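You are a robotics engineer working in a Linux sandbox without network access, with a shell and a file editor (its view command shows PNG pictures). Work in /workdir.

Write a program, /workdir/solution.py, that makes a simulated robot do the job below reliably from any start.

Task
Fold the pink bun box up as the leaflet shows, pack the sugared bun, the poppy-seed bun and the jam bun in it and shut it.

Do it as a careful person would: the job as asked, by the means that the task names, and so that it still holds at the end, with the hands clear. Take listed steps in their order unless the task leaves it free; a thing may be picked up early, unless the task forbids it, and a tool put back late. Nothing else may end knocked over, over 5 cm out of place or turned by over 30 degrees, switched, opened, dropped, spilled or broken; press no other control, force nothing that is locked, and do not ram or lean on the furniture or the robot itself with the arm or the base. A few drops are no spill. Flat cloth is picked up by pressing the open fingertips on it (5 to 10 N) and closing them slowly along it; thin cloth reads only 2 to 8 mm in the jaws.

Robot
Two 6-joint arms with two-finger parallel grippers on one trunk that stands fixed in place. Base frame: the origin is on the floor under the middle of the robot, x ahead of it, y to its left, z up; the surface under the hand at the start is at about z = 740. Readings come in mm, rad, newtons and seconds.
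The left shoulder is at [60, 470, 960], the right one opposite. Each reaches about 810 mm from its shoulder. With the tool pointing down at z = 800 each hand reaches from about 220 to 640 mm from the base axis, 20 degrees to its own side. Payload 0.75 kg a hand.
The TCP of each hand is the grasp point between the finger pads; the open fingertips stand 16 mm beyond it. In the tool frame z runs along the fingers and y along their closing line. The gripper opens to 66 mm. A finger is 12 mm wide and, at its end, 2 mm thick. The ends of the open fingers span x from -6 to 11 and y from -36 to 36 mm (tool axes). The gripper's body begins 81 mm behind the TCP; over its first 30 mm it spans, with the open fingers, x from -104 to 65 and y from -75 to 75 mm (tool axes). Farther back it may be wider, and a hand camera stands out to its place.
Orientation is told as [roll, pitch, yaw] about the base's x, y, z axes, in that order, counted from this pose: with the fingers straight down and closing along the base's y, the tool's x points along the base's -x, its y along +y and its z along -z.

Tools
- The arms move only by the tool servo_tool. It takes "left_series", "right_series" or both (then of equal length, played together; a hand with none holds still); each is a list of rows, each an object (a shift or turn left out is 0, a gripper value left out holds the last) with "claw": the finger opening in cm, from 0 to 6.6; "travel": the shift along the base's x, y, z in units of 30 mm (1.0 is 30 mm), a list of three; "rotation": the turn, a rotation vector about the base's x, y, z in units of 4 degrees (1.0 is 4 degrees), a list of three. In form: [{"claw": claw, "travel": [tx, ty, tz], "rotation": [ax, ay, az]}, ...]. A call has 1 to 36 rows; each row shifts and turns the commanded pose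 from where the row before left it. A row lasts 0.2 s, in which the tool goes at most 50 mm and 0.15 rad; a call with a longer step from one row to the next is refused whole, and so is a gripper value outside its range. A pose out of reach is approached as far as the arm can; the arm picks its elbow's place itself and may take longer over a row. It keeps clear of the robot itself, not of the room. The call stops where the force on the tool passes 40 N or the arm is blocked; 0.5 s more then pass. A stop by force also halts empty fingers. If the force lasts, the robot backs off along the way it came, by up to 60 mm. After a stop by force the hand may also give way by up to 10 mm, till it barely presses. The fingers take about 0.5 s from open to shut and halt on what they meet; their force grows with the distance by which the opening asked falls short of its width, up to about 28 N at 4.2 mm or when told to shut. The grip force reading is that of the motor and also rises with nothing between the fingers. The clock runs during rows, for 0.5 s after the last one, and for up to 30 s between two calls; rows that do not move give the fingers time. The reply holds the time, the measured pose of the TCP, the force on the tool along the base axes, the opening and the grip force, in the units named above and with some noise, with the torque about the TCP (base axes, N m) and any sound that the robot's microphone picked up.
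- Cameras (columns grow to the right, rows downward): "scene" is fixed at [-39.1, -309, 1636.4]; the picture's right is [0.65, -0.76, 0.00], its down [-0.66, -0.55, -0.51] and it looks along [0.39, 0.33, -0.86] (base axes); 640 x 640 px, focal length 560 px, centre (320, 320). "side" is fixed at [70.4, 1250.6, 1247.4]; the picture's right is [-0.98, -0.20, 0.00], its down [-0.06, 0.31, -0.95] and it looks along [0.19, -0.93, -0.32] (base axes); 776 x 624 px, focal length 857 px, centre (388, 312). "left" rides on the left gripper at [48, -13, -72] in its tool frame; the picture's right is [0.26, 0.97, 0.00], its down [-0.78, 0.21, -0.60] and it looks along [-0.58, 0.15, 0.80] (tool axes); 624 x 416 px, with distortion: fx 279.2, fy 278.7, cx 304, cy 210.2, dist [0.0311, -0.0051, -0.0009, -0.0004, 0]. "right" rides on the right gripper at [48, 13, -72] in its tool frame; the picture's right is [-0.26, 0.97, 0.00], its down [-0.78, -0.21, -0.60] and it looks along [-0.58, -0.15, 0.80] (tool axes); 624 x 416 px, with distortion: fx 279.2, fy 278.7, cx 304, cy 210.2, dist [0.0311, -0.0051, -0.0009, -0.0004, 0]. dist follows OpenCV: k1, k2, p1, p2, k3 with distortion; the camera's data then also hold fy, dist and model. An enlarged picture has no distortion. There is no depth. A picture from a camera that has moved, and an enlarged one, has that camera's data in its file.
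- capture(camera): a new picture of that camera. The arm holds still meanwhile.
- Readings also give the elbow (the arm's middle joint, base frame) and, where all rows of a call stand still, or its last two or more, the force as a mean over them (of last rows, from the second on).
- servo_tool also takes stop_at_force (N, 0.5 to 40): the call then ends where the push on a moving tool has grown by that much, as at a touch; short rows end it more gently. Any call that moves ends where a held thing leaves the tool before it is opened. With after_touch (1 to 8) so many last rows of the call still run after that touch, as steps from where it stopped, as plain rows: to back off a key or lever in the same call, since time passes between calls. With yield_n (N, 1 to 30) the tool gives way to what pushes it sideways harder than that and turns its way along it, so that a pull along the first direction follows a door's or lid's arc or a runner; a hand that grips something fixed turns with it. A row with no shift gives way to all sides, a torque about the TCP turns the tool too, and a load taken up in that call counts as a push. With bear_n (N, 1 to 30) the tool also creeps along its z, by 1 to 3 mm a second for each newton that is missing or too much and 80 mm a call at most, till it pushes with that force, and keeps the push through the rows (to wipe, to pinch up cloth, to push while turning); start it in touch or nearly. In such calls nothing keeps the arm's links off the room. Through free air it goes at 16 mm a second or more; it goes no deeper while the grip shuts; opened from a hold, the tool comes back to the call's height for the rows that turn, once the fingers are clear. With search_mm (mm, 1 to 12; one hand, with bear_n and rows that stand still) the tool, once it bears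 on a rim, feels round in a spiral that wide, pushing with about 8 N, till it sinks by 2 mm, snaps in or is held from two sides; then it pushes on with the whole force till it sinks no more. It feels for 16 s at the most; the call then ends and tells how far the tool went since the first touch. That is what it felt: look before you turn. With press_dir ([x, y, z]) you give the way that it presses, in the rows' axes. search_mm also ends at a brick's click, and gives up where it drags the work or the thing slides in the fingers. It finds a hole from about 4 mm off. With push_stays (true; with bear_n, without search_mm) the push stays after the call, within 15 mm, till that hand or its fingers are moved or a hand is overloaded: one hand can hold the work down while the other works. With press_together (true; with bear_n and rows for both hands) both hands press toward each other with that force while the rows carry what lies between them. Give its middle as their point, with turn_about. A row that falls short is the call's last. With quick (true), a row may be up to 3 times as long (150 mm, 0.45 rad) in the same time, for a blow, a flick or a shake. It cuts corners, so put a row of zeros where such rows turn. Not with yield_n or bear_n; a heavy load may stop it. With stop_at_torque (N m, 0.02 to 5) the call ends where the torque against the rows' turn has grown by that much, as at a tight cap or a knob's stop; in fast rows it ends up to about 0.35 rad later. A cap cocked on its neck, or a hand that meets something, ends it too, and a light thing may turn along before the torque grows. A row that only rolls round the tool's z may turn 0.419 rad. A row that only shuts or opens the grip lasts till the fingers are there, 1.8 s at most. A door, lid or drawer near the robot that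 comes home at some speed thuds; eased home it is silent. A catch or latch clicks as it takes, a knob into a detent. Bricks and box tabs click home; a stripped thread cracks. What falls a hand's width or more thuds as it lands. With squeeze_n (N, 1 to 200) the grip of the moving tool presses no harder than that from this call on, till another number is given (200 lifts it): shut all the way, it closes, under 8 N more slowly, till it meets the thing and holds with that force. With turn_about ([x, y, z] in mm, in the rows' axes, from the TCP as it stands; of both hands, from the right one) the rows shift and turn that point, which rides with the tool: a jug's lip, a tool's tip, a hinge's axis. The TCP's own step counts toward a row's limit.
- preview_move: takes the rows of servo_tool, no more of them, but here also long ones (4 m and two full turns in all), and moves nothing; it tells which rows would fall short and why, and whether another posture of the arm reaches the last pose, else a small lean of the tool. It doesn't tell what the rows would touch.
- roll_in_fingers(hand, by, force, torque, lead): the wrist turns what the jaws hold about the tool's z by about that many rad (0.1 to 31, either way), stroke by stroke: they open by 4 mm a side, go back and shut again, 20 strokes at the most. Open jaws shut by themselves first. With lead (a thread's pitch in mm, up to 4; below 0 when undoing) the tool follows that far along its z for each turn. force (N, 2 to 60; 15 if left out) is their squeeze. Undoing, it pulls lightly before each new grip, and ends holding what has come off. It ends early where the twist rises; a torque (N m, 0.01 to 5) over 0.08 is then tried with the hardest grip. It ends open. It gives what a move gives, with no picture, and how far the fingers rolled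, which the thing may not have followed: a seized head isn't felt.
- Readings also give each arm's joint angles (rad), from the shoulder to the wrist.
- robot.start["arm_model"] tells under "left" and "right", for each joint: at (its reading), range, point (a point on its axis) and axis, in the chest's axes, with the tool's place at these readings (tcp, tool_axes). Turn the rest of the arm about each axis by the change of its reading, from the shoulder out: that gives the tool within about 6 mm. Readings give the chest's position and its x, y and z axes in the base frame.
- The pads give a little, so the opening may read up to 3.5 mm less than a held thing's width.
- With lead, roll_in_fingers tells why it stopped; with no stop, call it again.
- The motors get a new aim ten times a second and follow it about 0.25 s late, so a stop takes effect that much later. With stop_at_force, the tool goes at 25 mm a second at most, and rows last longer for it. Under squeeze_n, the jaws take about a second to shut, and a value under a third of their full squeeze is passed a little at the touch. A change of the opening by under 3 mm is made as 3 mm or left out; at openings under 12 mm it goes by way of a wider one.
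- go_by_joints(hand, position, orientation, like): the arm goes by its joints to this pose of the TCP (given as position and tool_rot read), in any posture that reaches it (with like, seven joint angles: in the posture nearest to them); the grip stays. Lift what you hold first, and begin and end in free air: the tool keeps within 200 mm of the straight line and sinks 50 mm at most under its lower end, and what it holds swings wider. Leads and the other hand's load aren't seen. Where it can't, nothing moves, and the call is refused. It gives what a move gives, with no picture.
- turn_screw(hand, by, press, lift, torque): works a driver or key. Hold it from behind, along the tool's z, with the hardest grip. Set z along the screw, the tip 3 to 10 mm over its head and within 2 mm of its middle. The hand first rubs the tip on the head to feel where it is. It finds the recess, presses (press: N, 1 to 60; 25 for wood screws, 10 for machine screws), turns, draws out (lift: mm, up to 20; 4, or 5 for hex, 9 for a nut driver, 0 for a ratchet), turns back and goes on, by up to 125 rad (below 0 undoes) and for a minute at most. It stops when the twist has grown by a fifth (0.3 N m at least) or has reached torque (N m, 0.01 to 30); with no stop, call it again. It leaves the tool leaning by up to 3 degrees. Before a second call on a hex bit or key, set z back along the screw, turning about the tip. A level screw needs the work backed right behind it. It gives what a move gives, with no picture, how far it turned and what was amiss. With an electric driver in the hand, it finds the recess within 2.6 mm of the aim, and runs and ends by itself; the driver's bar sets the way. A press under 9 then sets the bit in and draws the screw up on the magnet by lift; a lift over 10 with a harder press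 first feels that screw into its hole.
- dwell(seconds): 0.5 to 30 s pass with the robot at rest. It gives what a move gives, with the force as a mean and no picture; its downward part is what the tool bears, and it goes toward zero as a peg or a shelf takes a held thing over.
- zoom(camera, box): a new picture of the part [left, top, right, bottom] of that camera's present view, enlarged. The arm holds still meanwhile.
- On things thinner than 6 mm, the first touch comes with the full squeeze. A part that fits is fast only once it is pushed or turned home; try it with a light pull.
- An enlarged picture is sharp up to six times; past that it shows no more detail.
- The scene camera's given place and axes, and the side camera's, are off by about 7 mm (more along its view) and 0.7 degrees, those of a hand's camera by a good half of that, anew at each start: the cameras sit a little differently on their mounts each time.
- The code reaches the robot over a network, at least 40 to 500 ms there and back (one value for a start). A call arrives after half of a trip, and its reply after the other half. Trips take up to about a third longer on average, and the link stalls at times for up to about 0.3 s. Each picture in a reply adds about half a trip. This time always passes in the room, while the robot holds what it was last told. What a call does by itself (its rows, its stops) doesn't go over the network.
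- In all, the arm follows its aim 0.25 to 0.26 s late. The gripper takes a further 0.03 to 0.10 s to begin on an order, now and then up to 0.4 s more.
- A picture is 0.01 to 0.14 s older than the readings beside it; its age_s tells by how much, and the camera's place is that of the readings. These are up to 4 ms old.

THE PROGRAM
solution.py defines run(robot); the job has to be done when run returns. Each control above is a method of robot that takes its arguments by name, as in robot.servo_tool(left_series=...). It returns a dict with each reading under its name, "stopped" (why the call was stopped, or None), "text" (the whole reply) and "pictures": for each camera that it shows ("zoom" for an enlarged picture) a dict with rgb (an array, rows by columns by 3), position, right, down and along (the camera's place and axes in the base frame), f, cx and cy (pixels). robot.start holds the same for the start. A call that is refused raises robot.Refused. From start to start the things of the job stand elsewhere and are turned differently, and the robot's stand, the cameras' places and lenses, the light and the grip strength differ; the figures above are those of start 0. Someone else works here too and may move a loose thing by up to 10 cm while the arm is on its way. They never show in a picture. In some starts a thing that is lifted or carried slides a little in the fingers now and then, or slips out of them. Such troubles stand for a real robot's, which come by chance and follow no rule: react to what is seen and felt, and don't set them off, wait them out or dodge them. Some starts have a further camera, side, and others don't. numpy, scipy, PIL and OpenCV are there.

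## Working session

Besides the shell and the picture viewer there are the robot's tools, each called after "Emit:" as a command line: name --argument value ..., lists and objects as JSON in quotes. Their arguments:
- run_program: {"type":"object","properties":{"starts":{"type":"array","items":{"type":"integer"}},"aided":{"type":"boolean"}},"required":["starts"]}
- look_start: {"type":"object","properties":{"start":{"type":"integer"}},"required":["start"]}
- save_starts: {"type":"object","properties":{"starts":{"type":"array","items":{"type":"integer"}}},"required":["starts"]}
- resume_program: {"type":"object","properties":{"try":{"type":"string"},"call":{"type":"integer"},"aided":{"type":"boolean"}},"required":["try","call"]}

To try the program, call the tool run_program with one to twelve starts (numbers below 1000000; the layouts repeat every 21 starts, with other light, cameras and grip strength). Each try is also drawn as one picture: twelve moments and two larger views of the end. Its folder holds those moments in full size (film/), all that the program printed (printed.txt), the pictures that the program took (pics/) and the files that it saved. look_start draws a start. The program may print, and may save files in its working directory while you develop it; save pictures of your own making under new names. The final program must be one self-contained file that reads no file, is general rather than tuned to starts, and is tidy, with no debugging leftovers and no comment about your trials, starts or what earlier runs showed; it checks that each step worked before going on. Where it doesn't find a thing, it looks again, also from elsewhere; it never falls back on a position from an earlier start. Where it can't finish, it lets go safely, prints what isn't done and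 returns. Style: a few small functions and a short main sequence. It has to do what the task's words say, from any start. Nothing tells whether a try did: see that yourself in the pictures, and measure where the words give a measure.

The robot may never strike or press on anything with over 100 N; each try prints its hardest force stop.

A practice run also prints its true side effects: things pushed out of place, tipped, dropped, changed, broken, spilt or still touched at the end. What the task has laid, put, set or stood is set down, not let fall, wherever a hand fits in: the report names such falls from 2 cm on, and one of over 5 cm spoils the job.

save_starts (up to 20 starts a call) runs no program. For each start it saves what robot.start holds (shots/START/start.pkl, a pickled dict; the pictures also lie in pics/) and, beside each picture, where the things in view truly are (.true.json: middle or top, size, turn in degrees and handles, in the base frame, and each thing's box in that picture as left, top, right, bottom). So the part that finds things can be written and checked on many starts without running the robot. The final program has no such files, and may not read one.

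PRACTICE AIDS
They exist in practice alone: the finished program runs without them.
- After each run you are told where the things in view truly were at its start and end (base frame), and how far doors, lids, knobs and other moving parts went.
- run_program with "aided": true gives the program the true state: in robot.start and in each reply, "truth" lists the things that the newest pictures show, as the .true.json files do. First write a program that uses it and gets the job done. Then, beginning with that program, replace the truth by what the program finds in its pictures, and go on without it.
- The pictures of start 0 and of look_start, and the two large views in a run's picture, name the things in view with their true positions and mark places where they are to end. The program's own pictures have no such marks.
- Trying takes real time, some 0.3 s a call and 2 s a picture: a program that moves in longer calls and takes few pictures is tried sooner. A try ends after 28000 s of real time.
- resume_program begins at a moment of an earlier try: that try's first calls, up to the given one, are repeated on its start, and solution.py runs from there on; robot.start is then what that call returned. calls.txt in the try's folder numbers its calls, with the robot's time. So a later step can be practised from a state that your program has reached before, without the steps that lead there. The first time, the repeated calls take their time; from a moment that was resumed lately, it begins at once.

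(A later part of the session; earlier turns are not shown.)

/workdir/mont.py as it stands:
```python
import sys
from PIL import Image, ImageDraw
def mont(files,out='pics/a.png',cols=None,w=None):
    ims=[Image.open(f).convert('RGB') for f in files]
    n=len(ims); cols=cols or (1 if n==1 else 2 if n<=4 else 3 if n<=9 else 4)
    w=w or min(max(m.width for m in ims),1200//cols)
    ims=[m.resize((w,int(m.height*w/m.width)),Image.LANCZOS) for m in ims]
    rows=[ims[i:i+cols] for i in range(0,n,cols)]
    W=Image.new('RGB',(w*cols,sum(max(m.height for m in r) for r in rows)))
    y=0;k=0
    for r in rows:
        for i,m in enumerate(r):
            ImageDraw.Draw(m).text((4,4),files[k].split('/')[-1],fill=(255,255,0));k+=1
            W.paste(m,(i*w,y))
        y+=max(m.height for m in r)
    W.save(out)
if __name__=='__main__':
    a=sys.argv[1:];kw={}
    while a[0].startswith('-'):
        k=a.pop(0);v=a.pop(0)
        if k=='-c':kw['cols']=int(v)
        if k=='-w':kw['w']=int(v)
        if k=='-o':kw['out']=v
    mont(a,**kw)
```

Emit:
run_program --starts '[321,322,323,324,325,326,327,328,329,330,331,332]'

```text
start 321: the program ran to its end; ended at 1839 s after 1026 calls; force stops 0; side effects: none; picture: runs/114_start321/film.png
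truly, at the start (base frame, mm): pink bun box middle [376.0, 36.0, 741.0], turned -103.0 degrees; sugared bun middle [561.0, -217.0, 762.0], turned -29.0 degrees; pink bun box inside top [380.0, 35.0, 742.0], turned -103.0 degrees; poppy-seed bun middle [520.0, -292.0, 762.0], turned 41.0 degrees; jam bun middle [479.0, -367.0, 762.0], turned 111.0 degrees; bun platter middle [520.0, -292.0, 745.0], turned 151.0 degrees; pink bun box right inner wall middle [331.0, -162.0, 741.0], turned to 0.0 degrees (shut 90.0, open 0.0); pink bun box right lid wing middle [514.0, -119.0, 741.0], turned to 0.0 degrees (shut 90.0, open 0.0); pink bun box right back ear middle [429.0, -106.0, 741.0], turned to 0.0 degrees (shut 90.0, open 0.0); pink bun box right wall top middle [338.0, -130.0, 741.0], turned to 0.0 degrees (shut 90.0, open 0.0); pink bun box front wall middle [294.0, 55.0, 741.0], turned to 0.0 degrees (shut 90.0, open 0.0); kefir jar lid middle [470.0, -582.0, 747.0], turned 90.0 degrees; pink bun box right front ear middle [267.0, -69.0, 741.0], turned to -0.0 degrees (shut 90.0, open 0.0); pink bun box right outer wall middle [346.0, -97.0, 741.0], turned to -0.0 degrees (shut 90.0, open 0.0); kefir jar lid middle [552.0, -582.0, 747.0], turned 90.0 degrees; pink bun box back wall middle [458.0, 18.0, 741.0], turned to -0.0 degrees (shut 90.0, open 0.0)
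truly, at the end (base frame, mm): pink bun box middle [360.0, 41.0, 741.0], turned -96.0 degrees; sugared bun middle [384.0, 97.0, 754.0], turned -55.0 degrees; pink bun box inside top [364.0, 40.0, 742.0], turned -96.0 degrees; poppy-seed bun middle [372.0, -19.0, 754.0], turned 90.0 degrees; jam bun middle [358.0, 42.0, 754.0], turned 94.0 degrees
truly, parts that move: pink bun box right inner wall turns from 90 (shut) to 0 (open) degrees: 0 at the start, 0 to 155.8 on the way, 90.9 at the end; pink bun box right lid wing turns from 90 (shut) to 0 (open) degrees: 0 at the start, 0 to 172 on the way, 103.2 at the end; pink bun box right back ear turns from 90 (shut) to 0 (open) degrees: 0 at the start, 0 to 171.5 on the way, 89.5 at the end; pink bun box right wall top turns from 90 (shut) to 0 (open) degrees: 0 at the start, -0.1 to 90.7 on the way, 88.4 at the end; pink bun box front wall turns from 90 (shut) to 0 (open) degrees: 0 at the start, 0 to 148.8 on the way, 89.3 at the end; pink bun box right front ear turns from 90 (shut) to 0 (open) degrees: -0 at the start, -26.2 to 170.2 on the way, 89.5 at the end; pink bun box right outer wall turns from 90 (shut) to 0 (open) degrees: -0 at the start, -0.1 to 90.5 on the way, 89.6 at the end; pink bun box back wall turns from 90 (shut) to 0 (open) degrees: -0 at the start, -0.1 to 91.2 on the way, 91.1 at the end
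The box is folded, packed and shut.

start 322: the program ran to its end; ended at 2367 s after 1079 calls; force stops 0; side effects: none; picture: runs/114_start322/film.png
truly, at the start (base frame, mm): pink bun box middle [310.0, 30.0, 741.0], turned -107.0 degrees; sugared bun middle [400.0, -179.0, 763.0], turned 73.0 degrees; pink bun box inside top [314.0, 28.0, 742.0], turned -107.0 degrees; poppy-seed bun middle [482.0, -204.0, 763.0], turned 143.0 degrees; jam bun middle [563.0, -228.0, 763.0], turned -147.0 degrees; bun platter middle [482.0, -203.0, 746.0], turned -107.0 degrees; pink bun box front wall middle [229.0, 55.0, 741.0], turned to 0.0 degrees (shut 90.0, open 0.0); pink bun box left front ear middle [269.0, 176.0, 741.0], turned to 0.0 degrees (shut 90.0, open 0.0); pink bun box right lid wing middle [435.0, -136.0, 741.0], turned to -0.1 degrees (shut 90.0, open 0.0); pink bun box left outer wall middle [351.0, 160.0, 741.0], turned to -0.0 degrees (shut 90.0, open 0.0); pink bun box right back ear middle [351.0, -116.0, 741.0], turned to -0.0 degrees (shut 90.0, open 0.0); pink bun box back wall middle [391.0, 4.0, 741.0], turned to 0.0 degrees (shut 90.0, open 0.0); pink bun box left wall top middle [361.0, 192.0, 741.0], turned to -0.0 degrees (shut 90.0, open 0.0); pink bun box left back ear middle [427.0, 126.0, 741.0], turned to -0.0 degrees (shut 90.0, open 0.0); pink bun box right inner wall middle [249.0, -164.0, 741.0], turned to -0.0 degrees (shut 90.0, open 0.0); pink bun box left inner wall middle [370.0, 224.0, 741.0], turned to -0.0 degrees (shut 90.0, open 0.0)
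truly, at the end (base frame, mm): pink bun box middle [350.0, 61.0, 741.0], turned -97.0 degrees; sugared bun middle [379.0, 122.0, 754.0], turned 64.0 degrees; pink bun box inside top [354.0, 61.0, 742.0], turned -97.0 degrees; poppy-seed bun middle [364.0, 4.0, 754.0], turned 132.0 degrees; jam bun middle [352.0, 65.0, 754.0], turned -159.0 degrees; checked towel middle [319.0, 572.0, 760.0], its own corners [[289.0, 641.0, 741.0], [413.0, 591.0, 741.0], [435.0, 497.0, 741.0], [216.0, 552.0, 742.0]], 22% lying open
truly, parts that move: pink bun box front wall turns from 90 (shut) to 0 (open) degrees: 0 at the start, 0 to 149.1 on the way, 89.2 at the end; pink bun box left front ear turns from 90 (shut) to 0 (open) degrees: 0 at the start, -27.5 to 168.3 on the way, 89.5 at the end; pink bun box right lid wing turns from 90 (shut) to 0 (open) degrees: -0.1 at the start, -0.2 to 172 on the way, 103.1 at the end; pink bun box left outer wall turns from 90 (shut) to 0 (open) degrees: -0 at the start, -0.2 to 90.6 on the way, 89.6 at the end; pink bun box right back ear turns from 90 (shut) to 0 (open) degrees: -0 at the start, -0.1 to 163 on the way, 89.5 at the end; pink bun box back wall turns from 90 (shut) to 0 (open) degrees: 0 at the start, -0.1 to 91.2 on the way, 91.2 at the end; pink bun box left wall top turns from 90 (shut) to 0 (open) degrees: -0 at the start, -1 to 88.7 on the way, 87.2 at the end; pink bun box left back ear turns from 90 (shut) to 0 (open) degrees: -0 at the start, -0 to 168 on the way, 89.6 at the end
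The box is folded, packed and shut.

start 323: the program ran to its end; ended at 1687 s after 927 calls; force stops 0; side effects: none; picture: runs/114_start323/film.png
truly, at the start (base frame, mm): pink bun box middle [264.0, 301.0, 741.0], turned -71.0 degrees; sugared bun middle [503.0, -137.0, 762.0], turned -79.0 degrees; pink bun box inside top [268.0, 302.0, 742.0], turned -71.0 degrees; poppy-seed bun middle [419.0, -153.0, 762.0], turned -9.0 degrees; jam bun middle [336.0, -170.0, 762.0], turned 61.0 degrees; bun platter middle [419.0, -153.0, 745.0], turned 101.0 degrees; pink bun box right inner wall middle [332.0, 109.0, 741.0], turned to 0.0 degrees (shut 90.0, open 0.0); pink bun box lid middle [423.0, 356.0, 741.0], turned to -0.0 degrees (shut 90.0, open 0.0); pink bun box right wall top middle [321.0, 140.0, 741.0], turned to 0.0 degrees (shut 90.0, open 0.0); pink bun box tuck flap middle [499.0, 383.0, 741.0], turned to -0.0 degrees (shut 90.0, open 0.0); pink bun box back wall middle [344.0, 329.0, 741.0], turned to -0.0 degrees (shut 90.0, open 0.0); pink bun box right lid wing middle [464.0, 243.0, 741.0], turned to 0.0 degrees (shut 90.0, open 0.0); pink bun box left lid wing middle [384.0, 471.0, 741.0], turned to 0.0 degrees (shut 90.0, open 0.0); pink bun box right outer wall middle [310.0, 171.0, 741.0], turned to -0.0 degrees (shut 90.0, open 0.0); pink bun box right front ear middle [228.0, 154.0, 741.0], turned to -0.0 degrees (shut 90.0, open 0.0); pink bun box right back ear middle [385.0, 208.0, 741.0], turned to 0.0 degrees (shut 90.0, open 0.0)
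truly, at the end (base frame, mm): pink bun box middle [340.0, 65.0, 741.0], turned -99.0 degrees; sugared bun middle [369.0, 123.0, 754.0], turned -88.0 degrees; pink bun box inside top [344.0, 65.0, 742.0], turned -99.0 degrees; poppy-seed bun middle [346.0, 4.0, 754.0], turned -52.0 degrees; jam bun middle [341.0, 68.0, 754.0], turned 49.0 degrees; checked towel middle [319.0, 672.0, 760.0], its own corners [[289.0, 741.0, 741.0], [413.0, 691.0, 741.0], [435.0, 597.0, 741.0], [216.0, 652.0, 742.0]], 22% lying open
truly, parts that move: pink bun box right inner wall turns from 90 (shut) to 0 (open) degrees: 0 at the start, -0.6 to 155.9 on the way, 90.4 at the end; pink bun box lid turns from 90 (shut) to 0 (open) degrees: -0 at the start, -5.1 to 91.3 on the way, 91.3 at the end; pink bun box right wall top turns from 90 (shut) to 0 (open) degrees: 0 at the start, -1 to 91.3 on the way, 88.9 at the end; pink bun box tuck flap turns from 90 (shut) to 0 (open) degrees: -0 at the start, -0 to 113.8 on the way, 88.3 at the end; pink bun box back wall turns from 90 (shut) to 0 (open) degrees: -0 at the start, -0.1 to 91.2 on the way, 91 at the end; pink bun box right lid wing turns from 90 (shut) to 0 (open) degrees: 0 at the start, 0 to 172 on the way, 103.2 at the end; pink bun box left lid wing turns from 90 (shut) to 0 (open) degrees: 0 at the start, 0 to 168.2 on the way, 97.7 at the end; pink bun box right outer wall turns from 90 (shut) to 0 (open) degrees: -0 at the start, -0.2 to 90.5 on the way, 89.6 at the end
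The box is folded, packed and shut.

start 324: the program ran to its end; ended at 1954 s after 947 calls; force stops 1, the hardest at 40 N; side effects: none; picture: runs/114_start324/film.png
truly, at the start (base frame, mm): pink bun box middle [327.0, 121.0, 741.0], turned -122.0 degrees; sugared bun middle [575.0, -245.0, 762.0], turned -92.0 degrees; pink bun box inside top [331.0, 119.0, 742.0], turned -122.0 degrees; poppy-seed bun middle [490.0, -243.0, 762.0], turned -22.0 degrees; jam bun middle [405.0, -240.0, 762.0], turned 48.0 degrees; pink bun box back wall middle [399.0, 77.0, 741.0], turned to -0.0 degrees (shut 90.0, open 0.0); pink bun box front wall middle [256.0, 166.0, 741.0], turned to 0.0 degrees (shut 90.0, open 0.0); pink bun box right outer wall middle [254.0, 5.0, 741.0], turned to -0.0 degrees (shut 90.0, open 0.0); pink bun box right back ear middle [330.0, -30.0, 741.0], turned to 0.0 degrees (shut 90.0, open 0.0); pink bun box left outer wall middle [400.0, 238.0, 741.0], turned to -0.0 degrees (shut 90.0, open 0.0); pink bun box left back ear middle [465.0, 185.0, 741.0], turned to 0.0 degrees (shut 90.0, open 0.0); pink bun box lid middle [469.0, 32.0, 741.0], turned to -0.0 degrees (shut 90.0, open 0.0); pink bun box right front ear middle [190.0, 58.0, 741.0], turned to -0.0 degrees (shut 90.0, open 0.0); pink bun box left front ear middle [324.0, 273.0, 741.0], turned to -0.0 degrees (shut 90.0, open 0.0); pink bun box right wall top middle [237.0, -23.0, 741.0], turned to 0.0 degrees (shut 90.0, open 0.0); pink bun box left wall top middle [417.0, 266.0, 741.0], turned to 0.0 degrees (shut 90.0, open 0.0)
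truly, at the end (base frame, mm): pink bun box middle [361.0, 60.0, 741.0], turned -98.0 degrees; sugared bun middle [387.0, 115.0, 754.0], turned -105.0 degrees; pink bun box inside top [365.0, 60.0, 742.0], turned -98.0 degrees; poppy-seed bun middle [373.0, -3.0, 754.0], turned -32.0 degrees; jam bun middle [364.0, 58.0, 754.0], turned 38.0 degrees; checked towel middle [319.0, 521.0, 760.0], its own corners [[289.0, 591.0, 741.0], [413.0, 541.0, 741.0], [438.0, 441.0, 741.0], [216.0, 502.0, 742.0]], 23% lying open
truly, parts that move: pink bun box back wall turns from 90 (shut) to 0 (open) degrees: -0 at the start, -0.1 to 91.2 on the way, 91.2 at the end; pink bun box front wall turns from 90 (shut) to 0 (open) degrees: 0 at the start, 0 to 148.4 on the way, 89.2 at the end; pink bun box right outer wall turns from 90 (shut) to 0 (open) degrees: -0 at the start, -0.1 to 90.5 on the way, 89.6 at the end; pink bun box right back ear turns from 90 (shut) to 0 (open) degrees: 0 at the start, 0 to 164.2 on the way, 89.5 at the end; pink bun box left outer wall turns from 90 (shut) to 0 (open) degrees: -0 at the start, -0.3 to 90.4 on the way, 89.6 at the end; pink bun box left back ear turns from 90 (shut) to 0 (open) degrees: 0 at the start, 0 to 169.4 on the way, 89.5 at the end; pink bun box lid turns from 90 (shut) to 0 (open) degrees: -0 at the start, -4.4 to 91.1 on the way, 91.1 at the end; pink bun box right front ear turns from 90 (shut) to 0 (open) degrees: -0 at the start, -25.1 to 172 on the way, 89.5 at the end
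The box is folded, packed and shut.

start 325: the program ran to its end; ended at 1155 s after 656 calls; force stops 0; side effects: none; picture: runs/114_start325/film.png
truly, at the start (base frame, mm): pink bun box middle [320.0, 189.0, 741.0], turned -112.0 degrees; sugared bun middle [425.0, -267.0, 762.0], turned -126.0 degrees; pink bun box inside top [324.0, 188.0, 742.0], turned -112.0 degrees; poppy-seed bun middle [357.0, -216.0, 762.0], turned -57.0 degrees; jam bun middle [289.0, -165.0, 762.0], turned 14.0 degrees; bun platter middle [357.0, -216.0, 745.0], turned 54.0 degrees; pink bun box back wall middle [399.0, 157.0, 741.0], turned to -0.0 degrees (shut 90.0, open 0.0); pink bun box right outer wall middle [269.0, 62.0, 741.0], turned to -0.0 degrees (shut 90.0, open 0.0); pink bun box right back ear middle [349.0, 40.0, 741.0], turned to 0.0 degrees (shut 90.0, open 0.0); pink bun box right wall top middle [256.0, 31.0, 741.0], turned to 0.0 degrees (shut 90.0, open 0.0); pink bun box front wall middle [242.0, 221.0, 741.0], turned to 0.0 degrees (shut 90.0, open 0.0); pink bun box right front ear middle [196.0, 102.0, 741.0], turned to -0.0 degrees (shut 90.0, open 0.0); pink bun box lid middle [476.0, 126.0, 741.0], turned to -0.0 degrees (shut 90.0, open 0.0); pink bun box right inner wall middle [244.0, 1.0, 741.0], turned to 0.0 degrees (shut 90.0, open 0.0); pink bun box right lid wing middle [432.0, 14.0, 741.0], turned to 0.0 degrees (shut 90.0, open 0.0); bun box leaflet middle [698.0, -169.0, 883.0], turned -107.0 degrees
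truly, at the end (base frame, mm): pink bun box middle [360.0, 199.0, 741.0], turned -90.0 degrees; sugared bun middle [425.0, -267.0, 762.0], turned -126.0 degrees; pink bun box inside top [364.0, 199.0, 742.0], turned -90.0 degrees; poppy-seed bun middle [357.0, -216.0, 762.0], turned -57.0 degrees; jam bun middle [289.0, -165.0, 762.0], turned 14.0 degrees; checked towel middle [319.0, 622.0, 760.0], its own corners [[289.0, 691.0, 741.0], [413.0, 641.0, 741.0], [435.0, 547.0, 741.0], [216.0, 602.0, 742.0]], 22% lying open
truly, parts that move: pink bun box back wall turns from 90 (shut) to 0 (open) degrees: -0 at the start, -0.4 to 0.4 on the way, -0 at the end; pink bun box right outer wall turns from 90 (shut) to 0 (open) degrees: -0 at the start, -0.1 to 0.6 on the way, 0.1 at the end; pink bun box right back ear turns from 90 (shut) to 0 (open) degrees: 0 at the start, 0 to 166.3 on the way, 91.4 at the end; pink bun box right wall top turns from 90 (shut) to 0 (open) degrees: 0 at the start, -1.6 to 21.9 on the way, 10 at the end; pink bun box front wall turns from 90 (shut) to 0 (open) degrees: 0 at the start, 0 to 149 on the way, 88.4 at the end; pink bun box right front ear turns from 90 (shut) to 0 (open) degrees: -0 at the start, -25.2 to 170 on the way, 89 at the end; pink bun box lid turns from 90 (shut) to 0 (open) degrees: -0 at the start, -0 to 0.4 on the way, 0 at the end; pink bun box right inner wall turns from 90 (shut) to 0 (open) degrees: 0 at the start, -0.6 to 155.9 on the way, 93.5 at the end
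Stopped: the right inner does not stay folded. Not done: crease the right side, lock the right wall, fold the left front ear in, crease the left side, lock the left wall, pack the sugared bun, pack the poppy-seed bun, pack the jam bun, shut the lid.

start 326: the program ran to its end; ended at 1977 s after 952 calls; force stops 0; side effects: none; picture: runs/114_start326/film.png
truly, at the start (base frame, mm): pink bun box middle [328.0, 246.0, 741.0], turned -99.0 degrees; sugared bun middle [493.0, -21.0, 762.0], turned 63.0 degrees; pink bun box inside top [332.0, 246.0, 742.0], turned -99.0 degrees; poppy-seed bun middle [569.0, -60.0, 762.0], turned 133.0 degrees; jam bun middle [645.0, -99.0, 762.0], turned -157.0 degrees; pink bun box right inner wall middle [298.0, 45.0, 741.0], turned to 0.0 degrees (shut 90.0, open 0.0); pink bun box right wall top middle [303.0, 78.0, 741.0], turned to 0.0 degrees (shut 90.0, open 0.0); pink bun box right back ear middle [391.0, 108.0, 741.0], turned to 0.0 degrees (shut 90.0, open 0.0); pink bun box right outer wall middle [308.0, 111.0, 741.0], turned to -0.0 degrees (shut 90.0, open 0.0); pink bun box back wall middle [412.0, 234.0, 741.0], turned to -0.0 degrees (shut 90.0, open 0.0); bun platter middle [569.0, -60.0, 745.0], turned -117.0 degrees; pink bun box right lid wing middle [477.0, 102.0, 741.0], turned to 0.0 degrees (shut 90.0, open 0.0); pink bun box front wall middle [245.0, 259.0, 741.0], turned to 0.0 degrees (shut 90.0, open 0.0); pink bun box left outer wall middle [348.0, 382.0, 741.0], turned to -0.0 degrees (shut 90.0, open 0.0); pink bun box left back ear middle [429.0, 359.0, 741.0], turned to 0.0 degrees (shut 90.0, open 0.0); pink bun box left front ear middle [265.0, 384.0, 741.0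], turned to -0.0 degrees (shut 90.0, open 0.0)
truly, at the end (base frame, mm): pink bun box middle [344.0, 63.0, 741.0], turned -94.0 degrees; sugared bun middle [369.0, 121.0, 754.0], turned 53.0 degrees; pink bun box inside top [348.0, 63.0, 742.0], turned -94.0 degrees; poppy-seed bun middle [357.0, 4.0, 754.0], turned 103.0 degrees; jam bun middle [343.0, 62.0, 754.0], turned 177.0 degrees
truly, parts that move: pink bun box right inner wall turns from 90 (shut) to 0 (open) degrees: 0 at the start, -0.6 to 155.7 on the way, 89.1 at the end; pink bun box right wall top turns from 90 (shut) to 0 (open) degrees: 0 at the start, -0.2 to 92.2 on the way, 90.2 at the end; pink bun box right back ear turns from 90 (shut) to 0 (open) degrees: 0 at the start, 0 to 169.1 on the way, 89.5 at the end; pink bun box right outer wall turns from 90 (shut) to 0 (open) degrees: -0 at the start, -0.2 to 90.5 on the way, 89.6 at the end; pink bun box back wall turns from 90 (shut) to 0 (open) degrees: -0 at the start, -0.2 to 91.2 on the way, 91.2 at the end; pink bun box right lid wing turns from 90 (shut) to 0 (open) degrees: 0 at the start, 0 to 172 on the way, 103.2 at the end; pink bun box front wall turns from 90 (shut) to 0 (open) degrees: 0 at the start, 0 to 150.4 on the way, 89.2 at the end; pink bun box left outer wall turns from 90 (shut) to 0 (open) degrees: -0 at the start, -0.8 to 90.4 on the way, 89.6 at the end
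The box is folded, packed and shut.

start 327: the program ran to its end; ended at 2276 s after 1015 calls; force stops 0; side effects: none; picture: runs/114_start327/film.png
truly, at the start (base frame, mm): pink bun box middle [281.0, 60.0, 741.0], turned -56.0 degrees; sugared bun middle [431.0, -313.0, 762.0], turned 52.0 degrees; pink bun box inside top [284.0, 62.0, 742.0], turned -56.0 degrees; poppy-seed bun middle [498.0, -365.0, 762.0], turned 122.0 degrees; jam bun middle [565.0, -417.0, 762.0], turned -168.0 degrees; pink bun box right outer wall middle [358.0, -53.0, 741.0], turned to -0.0 degrees (shut 90.0, open 0.0); pink bun box front wall middle [211.0, 13.0, 741.0], turned to 0.0 degrees (shut 90.0, open 0.0); pink bun box right front ear middle [283.0, -91.0, 741.0], turned to -0.0 degrees (shut 90.0, open 0.0); pink bun box right wall top middle [376.0, -81.0, 741.0], turned to 0.0 degrees (shut 90.0, open 0.0); pink bun box right back ear middle [421.0, 1.0, 741.0], turned to 0.0 degrees (shut 90.0, open 0.0); pink bun box back wall middle [351.0, 107.0, 741.0], turned to -0.0 degrees (shut 90.0, open 0.0); pink bun box right inner wall middle [394.0, -108.0, 741.0], turned to 0.0 degrees (shut 90.0, open 0.0); pink bun box left outer wall middle [204.0, 174.0, 741.0], turned to -0.0 degrees (shut 90.0, open 0.0); pink bun box right lid wing middle [489.0, 54.0, 741.0], turned to 0.0 degrees (shut 90.0, open 0.0); pink bun box lid middle [420.0, 154.0, 741.0], turned to -0.0 degrees (shut 90.0, open 0.0); pink bun box left back ear middle [279.0, 212.0, 741.0], turned to 0.0 degrees (shut 90.0, open 0.0)
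truly, at the end (base frame, mm): pink bun box middle [351.0, 57.0, 741.0], turned -93.0 degrees; sugared bun middle [375.0, 120.0, 754.0], turned 43.0 degrees; pink bun box inside top [355.0, 57.0, 742.0], turned -93.0 degrees; poppy-seed bun middle [364.0, 1.0, 754.0], turned 114.0 degrees; jam bun middle [352.0, 58.0, 754.0], turned 179.0 degrees
truly, parts that move: pink bun box right outer wall turns from 90 (shut) to 0 (open) degrees: -0 at the start, -0.2 to 90.5 on the way, 89.6 at the end; pink bun box front wall turns from 90 (shut) to 0 (open) degrees: 0 at the start, 0 to 148.6 on the way, 89.3 at the end; pink bun box right front ear turns from 90 (shut) to 0 (open) degrees: -0 at the start, -25.7 to 169.6 on the way, 89.5 at the end; pink bun box right wall top turns from 90 (shut) to 0 (open) degrees: 0 at the start, -0.6 to 93.3 on the way, 91.8 at the end; pink bun box right back ear turns from 90 (shut) to 0 (open) degrees: 0 at the start, 0 to 170.7 on the way, 89.5 at the end; pink bun box back wall turns from 90 (shut) to 0 (open) degrees: -0 at the start, -0.2 to 91.2 on the way, 91.1 at the end; pink bun box right inner wall turns from 90 (shut) to 0 (open) degrees: 0 at the start, -0.7 to 155.8 on the way, 87.5 at the end; pink bun box left outer wall turns from 90 (shut) to 0 (open) degrees: -0 at the start, -0.2 to 90.5 on the way, 89.6 at the end
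The box is folded, packed and shut.

start 328: the program ran to its end; ended at 1544 s after 833 calls; force stops 0; side effects: none; picture: runs/114_start328/film.png
truly, at the start (base frame, mm): pink bun box middle [340.0, 68.0, 741.0], turned -75.0 degrees; sugared bun middle [525.0, -277.0, 762.0], turned -173.0 degrees; pink bun box inside top [344.0, 69.0, 742.0], turned -75.0 degrees; poppy-seed bun middle [515.0, -193.0, 762.0], turned -103.0 degrees; jam bun middle [504.0, -109.0, 762.0], turned -33.0 degrees; bun platter middle [515.0, -193.0, 745.0], turned 7.0 degrees; pink bun box right inner wall middle [393.0, -128.0, 741.0], turned to 0.0 degrees (shut 90.0, open 0.0); pink bun box front wall middle [259.0, 46.0, 741.0], turned to 0.0 degrees (shut 90.0, open 0.0); pink bun box right wall top middle [385.0, -96.0, 741.0], turned to 0.0 degrees (shut 90.0, open 0.0); pink bun box left front ear middle [227.0, 169.0, 741.0], turned to -0.0 degrees (shut 90.0, open 0.0); pink bun box left outer wall middle [305.0, 200.0, 741.0], turned to -0.0 degrees (shut 90.0, open 0.0); pink bun box back wall middle [422.0, 90.0, 741.0], turned to -0.0 degrees (shut 90.0, open 0.0); pink bun box left wall top middle [296.0, 232.0, 741.0], turned to 0.0 degrees (shut 90.0, open 0.0); pink bun box right outer wall middle [376.0, -64.0, 741.0], turned to -0.0 degrees (shut 90.0, open 0.0); kefir jar lid middle [420.0, -532.0, 747.0], turned 90.0 degrees; pink bun box right front ear middle [293.0, -76.0, 741.0], turned to -0.0 degrees (shut 90.0, open 0.0)
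truly, at the end (base frame, mm): pink bun box middle [357.0, 48.0, 741.0], turned -95.0 degrees; sugared bun middle [381.0, 108.0, 754.0], turned -124.0 degrees; pink bun box inside top [361.0, 48.0, 742.0], turned -95.0 degrees; poppy-seed bun middle [369.0, -14.0, 754.0], turned -115.0 degrees; jam bun middle [356.0, 49.0, 754.0], turned -57.0 degrees
truly, parts that move: pink bun box right inner wall turns from 90 (shut) to 0 (open) degrees: 0 at the start, -0.5 to 155.8 on the way, 90.5 at the end; pink bun box front wall turns from 90 (shut) to 0 (open) degrees: 0 at the start, 0 to 149.8 on the way, 89.2 at the end; pink bun box right wall top turns from 90 (shut) to 0 (open) degrees: 0 at the start, -5.8 to 99.1 on the way, 88.8 at the end; pink bun box left front ear turns from 90 (shut) to 0 (open) degrees: -0 at the start, -27.7 to 171.5 on the way, 89.5 at the end; pink bun box left outer wall turns from 90 (shut) to 0 (open) degrees: -0 at the start, -0.2 to 90.4 on the way, 89.6 at the end; pink bun box back wall turns from 90 (shut) to 0 (open) degrees: -0 at the start, -0.1 to 91.2 on the way, 91.2 at the end; pink bun box left wall top turns from 90 (shut) to 0 (open) degrees: 0 at the start, -0.2 to 91.7 on the way, 91.3 at the end; pink bun box right outer wall turns from 90 (shut) to 0 (open) degrees: -0 at the start, -1.7 to 90.4 on the way, 89.6 at the end
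The box is folded, packed and shut.

start 329: the program ran to its end; ended at 1621 s after 862 calls; force stops 0; side effects: none; picture: runs/114_start329/film.png
truly, at the start (base frame, mm): pink bun box middle [319.0, 96.0, 741.0], turned -82.0 degrees; sugared bun middle [524.0, -184.0, 762.0], turned 21.0 degrees; pink bun box inside top [323.0, 96.0, 742.0], turned -82.0 degrees; poppy-seed bun middle [554.0, -263.0, 762.0], turned 91.0 degrees; jam bun middle [584.0, -342.0, 762.0], turned 161.0 degrees; pink bun box back wall middle [402.0, 108.0, 741.0], turned to -0.0 degrees (shut 90.0, open 0.0); pink bun box front wall middle [235.0, 84.0, 741.0], turned to 0.0 degrees (shut 90.0, open 0.0); pink bun box right outer wall middle [338.0, -40.0, 741.0], turned to -0.0 degrees (shut 90.0, open 0.0); pink bun box right back ear middle [418.0, -18.0, 741.0], turned to 0.0 degrees (shut 90.0, open 0.0); pink bun box left outer wall middle [299.0, 232.0, 741.0], turned to -0.0 degrees (shut 90.0, open 0.0); pink bun box left back ear middle [383.0, 233.0, 741.0], turned to 0.0 degrees (shut 90.0, open 0.0); pink bun box lid middle [485.0, 119.0, 741.0], turned to -0.0 degrees (shut 90.0, open 0.0); pink bun box right front ear middle [254.0, -41.0, 741.0], turned to -0.0 degrees (shut 90.0, open 0.0); pink bun box left front ear middle [219.0, 210.0, 741.0], turned to -0.0 degrees (shut 90.0, open 0.0); pink bun box right wall top middle [342.0, -73.0, 741.0], turned to 0.0 degrees (shut 90.0, open 0.0); pink bun box left wall top middle [295.0, 264.0, 741.0], turned to 0.0 degrees (shut 90.0, open 0.0)
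truly, at the end (base frame, mm): pink bun box middle [348.0, 55.0, 741.0], turned -92.0 degrees; sugared bun middle [367.0, 114.0, 754.0], turned 13.0 degrees; pink bun box inside top [352.0, 55.0, 742.0], turned -92.0 degrees; poppy-seed bun middle [364.0, -4.0, 754.0], turned 83.0 degrees; jam bun middle [350.0, 54.0, 754.0], turned 153.0 degrees
truly, parts that move: pink bun box back wall turns from 90 (shut) to 0 (open) degrees: -0 at the start, -0.2 to 91.2 on the way, 91.2 at the end; pink bun box front wall turns from 90 (shut) to 0 (open) degrees: 0 at the start, 0 to 149.8 on the way, 89.2 at the end; pink bun box right outer wall turns from 90 (shut) to 0 (open) degrees: -0 at the start, -0.1 to 90.4 on the way, 89.6 at the end; pink bun box right back ear turns from 90 (shut) to 0 (open) degrees: 0 at the start, 0 to 169.2 on the way, 89.5 at the end; pink bun box left outer wall turns from 90 (shut) to 0 (open) degrees: -0 at the start, -0.9 to 90.4 on the way, 89.6 at the end; pink bun box left back ear turns from 90 (shut) to 0 (open) degrees: 0 at the start, 0 to 168.1 on the way, 89.5 at the end; pink bun box lid turns from 90 (shut) to 0 (open) degrees: -0 at the start, -5 to 91 on the way, 91 at the end; pink bun box right front ear turns from 90 (shut) to 0 (open) degrees: -0 at the start, -27.7 to 172 on the way, 89.5 at the end
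The box is folded, packed and shut.

start 330: the program ran to its end; ended at 1645 s after 870 calls; force stops 0; side effects: none; picture: runs/114_start330/film.png
truly, at the start (base frame, mm): pink bun box middle [352.0, 149.0, 741.0], turned -66.0 degrees; sugared bun middle [440.0, -178.0, 762.0], turned -62.0 degrees; pink bun box inside top [356.0, 150.0, 742.0], turned -66.0 degrees; poppy-seed bun middle [365.0, -217.0, 762.0], turned 8.0 degrees; jam bun middle [289.0, -256.0, 762.0], turned 78.0 degrees; pink bun box front wall middle [275.0, 115.0, 741.0], turned to 0.0 degrees (shut 90.0, open 0.0); pink bun box back wall middle [430.0, 182.0, 741.0], turned to -0.0 degrees (shut 90.0, open 0.0); pink bun box right front ear middle [327.0, -1.0, 741.0], turned to -0.0 degrees (shut 90.0, open 0.0); pink bun box right outer wall middle [407.0, 23.0, 741.0], turned to -0.0 degrees (shut 90.0, open 0.0); pink bun box left front ear middle [226.0, 232.0, 741.0], turned to -0.0 degrees (shut 90.0, open 0.0); pink bun box left outer wall middle [298.0, 274.0, 741.0], turned to -0.0 degrees (shut 90.0, open 0.0); bun platter middle [365.0, -217.0, 745.0], turned 118.0 degrees; pink bun box right back ear middle [479.0, 65.0, 741.0], turned to 0.0 degrees (shut 90.0, open 0.0); pink bun box right wall top middle [420.0, -7.0, 741.0], turned to 0.0 degrees (shut 90.0, open 0.0); pink bun box left back ear middle [378.0, 298.0, 741.0], turned to 0.0 degrees (shut 90.0, open 0.0); pink bun box left wall top middle [284.0, 305.0, 741.0], turned to 0.0 degrees (shut 90.0, open 0.0)
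truly, at the end (base frame, mm): pink bun box middle [355.0, 50.0, 741.0], turned -98.0 degrees; sugared bun middle [384.0, 106.0, 754.0], turned -91.0 degrees; pink bun box inside top [359.0, 49.0, 742.0], turned -98.0 degrees; poppy-seed bun middle [365.0, -11.0, 754.0], turned -8.0 degrees; jam bun middle [357.0, 51.0, 754.0], turned 142.0 degrees
truly, parts that move: pink bun box front wall turns from 90 (shut) to 0 (open) degrees: 0 at the start, 0 to 149.2 on the way, 89.2 at the end; pink bun box back wall turns from 90 (shut) to 0 (open) degrees: -0 at the start, -0.2 to 91.2 on the way, 91.2 at the end; pink bun box right front ear turns from 90 (shut) to 0 (open) degrees: -0 at the start, -27.4 to 170.2 on the way, 89.5 at the end; pink bun box right outer wall turns from 90 (shut) to 0 (open) degrees: -0 at the start, -0.2 to 90.5 on the way, 89.6 at the end; pink bun box left front ear turns from 90 (shut) to 0 (open) degrees: -0 at the start, -27.4 to 170.8 on the way, 89.5 at the end; pink bun box left outer wall turns from 90 (shut) to 0 (open) degrees: -0 at the start, -0.7 to 90.6 on the way, 89.6 at the end; pink bun box right back ear turns from 90 (shut) to 0 (open) degrees: 0 at the start, 0 to 163.8 on the way, 89.5 at the end; pink bun box right wall top turns from 90 (shut) to 0 (open) degrees: 0 at the start, -0.4 to 92.9 on the way, 91.6 at the end
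The box is folded, packed and shut.

start 331: the program ran to its end; ended at 1670 s after 879 calls; force stops 0; side effects: none; picture: runs/114_start331/film.png
truly, at the start (base frame, mm): pink bun box middle [273.0, 157.0, 741.0], turned -74.0 degrees; sugared bun middle [449.0, -291.0, 762.0], turned 157.0 degrees; pink bun box inside top [277.0, 158.0, 742.0], turned -74.0 degrees; poppy-seed bun middle [483.0, -213.0, 762.0], turned -133.0 degrees; jam bun middle [517.0, -135.0, 762.0], turned -63.0 degrees; pink bun box back wall middle [355.0, 179.0, 741.0], turned to -0.0 degrees (shut 90.0, open 0.0); pink bun box right back ear middle [387.0, 57.0, 741.0], turned to 0.0 degrees (shut 90.0, open 0.0); pink bun box right outer wall middle [310.0, 25.0, 741.0], turned to -0.0 degrees (shut 90.0, open 0.0); pink bun box right inner wall middle [328.0, -39.0, 741.0], turned to 0.0 degrees (shut 90.0, open 0.0); pink bun box lid middle [435.0, 202.0, 741.0], turned to -0.0 degrees (shut 90.0, open 0.0); pink bun box front wall middle [192.0, 134.0, 741.0], turned to 0.0 degrees (shut 90.0, open 0.0); pink bun box right wall top middle [319.0, -7.0, 741.0], turned to 0.0 degrees (shut 90.0, open 0.0); pink bun box right lid wing middle [468.0, 86.0, 741.0], turned to 0.0 degrees (shut 90.0, open 0.0); pink bun box right front ear middle [227.0, 12.0, 741.0], turned to -0.0 degrees (shut 90.0, open 0.0); pink bun box left back ear middle [319.0, 301.0, 741.0], turned to 0.0 degrees (shut 90.0, open 0.0); pink bun box left outer wall middle [236.0, 289.0, 741.0], turned to -0.0 degrees (shut 90.0, open 0.0)
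truly, at the end (base frame, mm): pink bun box middle [358.0, 54.0, 741.0], turned -95.0 degrees; sugared bun middle [385.0, 115.0, 754.0], turned 145.0 degrees; pink bun box inside top [362.0, 54.0, 742.0], turned -95.0 degrees; poppy-seed bun middle [373.0, -3.0, 754.0], turned -143.0 degrees; jam bun middle [362.0, 58.0, 754.0], turned -74.0 degrees; checked towel middle [319.0, 572.0, 760.0], its own corners [[289.0, 641.0, 741.0], [413.0, 591.0, 741.0], [435.0, 497.0, 741.0], [216.0, 552.0, 742.0]], 22% lying open
truly, parts that move: pink bun box back wall turns from 90 (shut) to 0 (open) degrees: -0 at the start, -0.2 to 91.2 on the way, 91.1 at the end; pink bun box right back ear turns from 90 (shut) to 0 (open) degrees: 0 at the start, 0 to 165.1 on the way, 89.5 at the end; pink bun box right outer wall turns from 90 (shut) to 0 (open) degrees: -0 at the start, -0.1 to 90.4 on the way, 89.6 at the end; pink bun box right inner wall turns from 90 (shut) to 0 (open) degrees: 0 at the start, -0.1 to 155.9 on the way, 89.8 at the end; pink bun box lid turns from 90 (shut) to 0 (open) degrees: -0 at the start, -4.9 to 91.2 on the way, 91.2 at the end; pink bun box front wall turns from 90 (shut) to 0 (open) degrees: 0 at the start, 0 to 150.4 on the way, 89.3 at the end; pink bun box right wall top turns from 90 (shut) to 0 (open) degrees: 0 at the start, -0.1 to 100.2 on the way, 89.5 at the end; pink bun box right lid wing turns from 90 (shut) to 0 (open) degrees: 0 at the start, 0 to 172 on the way, 103.2 at the end
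The box is folded, packed and shut.

start 332: the program ran to its end; ended at 1636 s after 854 calls; force stops 0; side effects: none; picture: runs/114_start332/film.png
truly, at the start (base frame, mm): pink bun box middle [292.0, 184.0, 741.0], turned -72.0 degrees; sugared bun middle [419.0, -98.0, 762.0], turned 16.0 degrees; pink bun box inside top [296.0, 185.0, 742.0], turned -72.0 degrees; poppy-seed bun middle [442.0, -180.0, 762.0], turned 86.0 degrees; jam bun middle [465.0, -262.0, 762.0], turned 156.0 degrees; bun platter middle [442.0, -180.0, 745.0], turned -164.0 degrees; pink bun box right outer wall middle [335.0, 54.0, 741.0], turned to -0.0 degrees (shut 90.0, open 0.0); pink bun box right back ear middle [410.0, 89.0, 741.0], turned to 0.0 degrees (shut 90.0, open 0.0); pink bun box right wall top middle [345.0, 22.0, 741.0], turned to 0.0 degrees (shut 90.0, open 0.0); pink bun box back wall middle [372.0, 210.0, 741.0], turned to -0.0 degrees (shut 90.0, open 0.0); pink bun box right front ear middle [253.0, 37.0, 741.0], turned to -0.0 degrees (shut 90.0, open 0.0); pink bun box right inner wall middle [356.0, -9.0, 741.0], turned to 0.0 degrees (shut 90.0, open 0.0); pink bun box front wall middle [212.0, 157.0, 741.0], turned to 0.0 degrees (shut 90.0, open 0.0); pink bun box right lid wing middle [490.0, 122.0, 741.0], turned to 0.0 degrees (shut 90.0, open 0.0); pink bun box lid middle [451.0, 237.0, 741.0], turned to -0.0 degrees (shut 90.0, open 0.0); bun box leaflet middle [691.0, -122.0, 883.0], turned -92.0 degrees
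truly, at the end (base frame, mm): pink bun box middle [337.0, 63.0, 741.0], turned -90.0 degrees; sugared bun middle [419.0, -98.0, 762.0], turned 16.0 degrees; pink bun box inside top [341.0, 63.0, 742.0], turned -90.0 degrees; poppy-seed bun middle [442.0, -180.0, 762.0], turned 86.0 degrees; jam bun middle [465.0, -262.0, 762.0], turned 156.0 degrees; checked towel middle [319.0, 622.0, 760.0], its own corners [[289.0, 691.0, 741.0], [413.0, 641.0, 741.0], [435.0, 547.0, 741.0], [216.0, 602.0, 742.0]], 22% lying open
truly, parts that move: pink bun box right outer wall turns from 90 (shut) to 0 (open) degrees: -0 at the start, -0.2 to 90.4 on the way, 89.6 at the end; pink bun box right back ear turns from 90 (shut) to 0 (open) degrees: 0 at the start, 0 to 167.3 on the way, 89.5 at the end; pink bun box right wall top turns from 90 (shut) to 0 (open) degrees: 0 at the start, -1.7 to 96.1 on the way, 90.4 at the end; pink bun box back wall turns from 90 (shut) to 0 (open) degrees: -0 at the start, -0.2 to 89.4 on the way, 89.4 at the end; pink bun box right front ear turns from 90 (shut) to 0 (open) degrees: -0 at the start, -35.6 to 168.9 on the way, 89.5 at the end; pink bun box right inner wall turns from 90 (shut) to 0 (open) degrees: 0 at the start, -0.4 to 155.9 on the way, 89.6 at the end; pink bun box front wall turns from 90 (shut) to 0 (open) degrees: 0 at the start, 0 to 151.8 on the way, 90.6 at the end; pink bun box right lid wing turns from 90 (shut) to 0 (open) degrees: 0 at the start, 0 to 0.4 on the way, 0.3 at the end
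Stopped: the sugared bun was moved. Not done: pack the sugared bun, pack the poppy-seed bun, pack the jam bun, shut the lid.
```

```bash
cd /workdir; ls runs/114_start325/pics | grep png | tr '\n' ' '; echo; ls runs/114_start332/pics | grep png | tail -42 | tr '\n' ' '
```

```text
000_left.png 000_right.png 000_scene.png 000_side.png 005_left.png 006_right.png 007_scene.png 015_left.png 017_left.png 020_left.png 022_left.png 024_left.png 035_right.png 037_right.png 040_right.png 042_right.png 044_right.png 048_right.png 060_left.png 067_right.png 068_scene.png 079_left.png 080_right.png 081_scene.png 101_left.png 111_right.png 112_scene.png 121_left.png 122_right.png 141_left.png 145_right.png 146_scene.png 155_left.png 156_right.png 174_left.png 186_left.png 194_left.png 207_left.png 215_left.png 230_left.png 238_left.png 251_left.png 256_left.png 268_left.png 281_right.png 282_scene.png 295_left.png 302_left.png 303_scene.png 322_right.png 323_scene.png 337_left.png 344_left.png 345_scene.png 360_left.png 368_right.png 378_right.png 379_scene.png 396_left.png 409_right.png 410_scene.png 414_right.png 415_scene.png 432_left.png 442_right.png 448_right.png 449_scene.png 462_left.png 470_right.png 475_scene.png 480_left.png 492_right.png 493_scene.png 502_right.png 503_scene.png 516_left.png 523_right.png 529_scene.png 535_left.png 545_left.png 558_left.png 566_right.png 567_scene.png 575_right.png 576_scene.png 589_left.png 596_right.png 601_scene.png 605_left.png 617_right.png 618_scene.png 625_right.png 626_scene.png 639_left.png 646_right.png 651_scene.png 656_left.png 665_left.png 676_left.png 687_right.png 693_right.png 694_scene.png 
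658_left.png 659_scene.png 664_left.png 672_left.png 673_scene.png 690_right.png 697_left.png 723_right.png 724_scene.png 737_right.png 738_scene.png 744_right.png 752_left.png 759_right.png 764_scene.png 767_right.png 768_scene.png 776_right.png 784_left.png 791_right.png 796_scene.png 799_right.png 800_scene.png 808_right.png 816_left.png 823_right.png 828_scene.png 831_right.png 832_scene.png 836_left.png 837_scene.png 846_left.png 856_right.png 864_left.png 871_right.png 876_scene.png 879_right.png 880_scene.png 886_left.png 887_scene.png 896_left.png 905_right.png 
```

```bash
cd /workdir; R=runs/114_start325/pics; S=runs/114_start332/pics; python3 mont.py -c 2 $R/409_right.png $R/410_scene.png $R/442_right.png $R/448_right.png $R/470_right.png $R/475_scene.png; cp pics/a.png pics/b.png;  python3 mont.py -c 2 $S/737_right.png $S/738_scene.png $S/744_right.png $S/776_right.png $S/856_right.png $S/905_right.png
```

```text
(no output)
```

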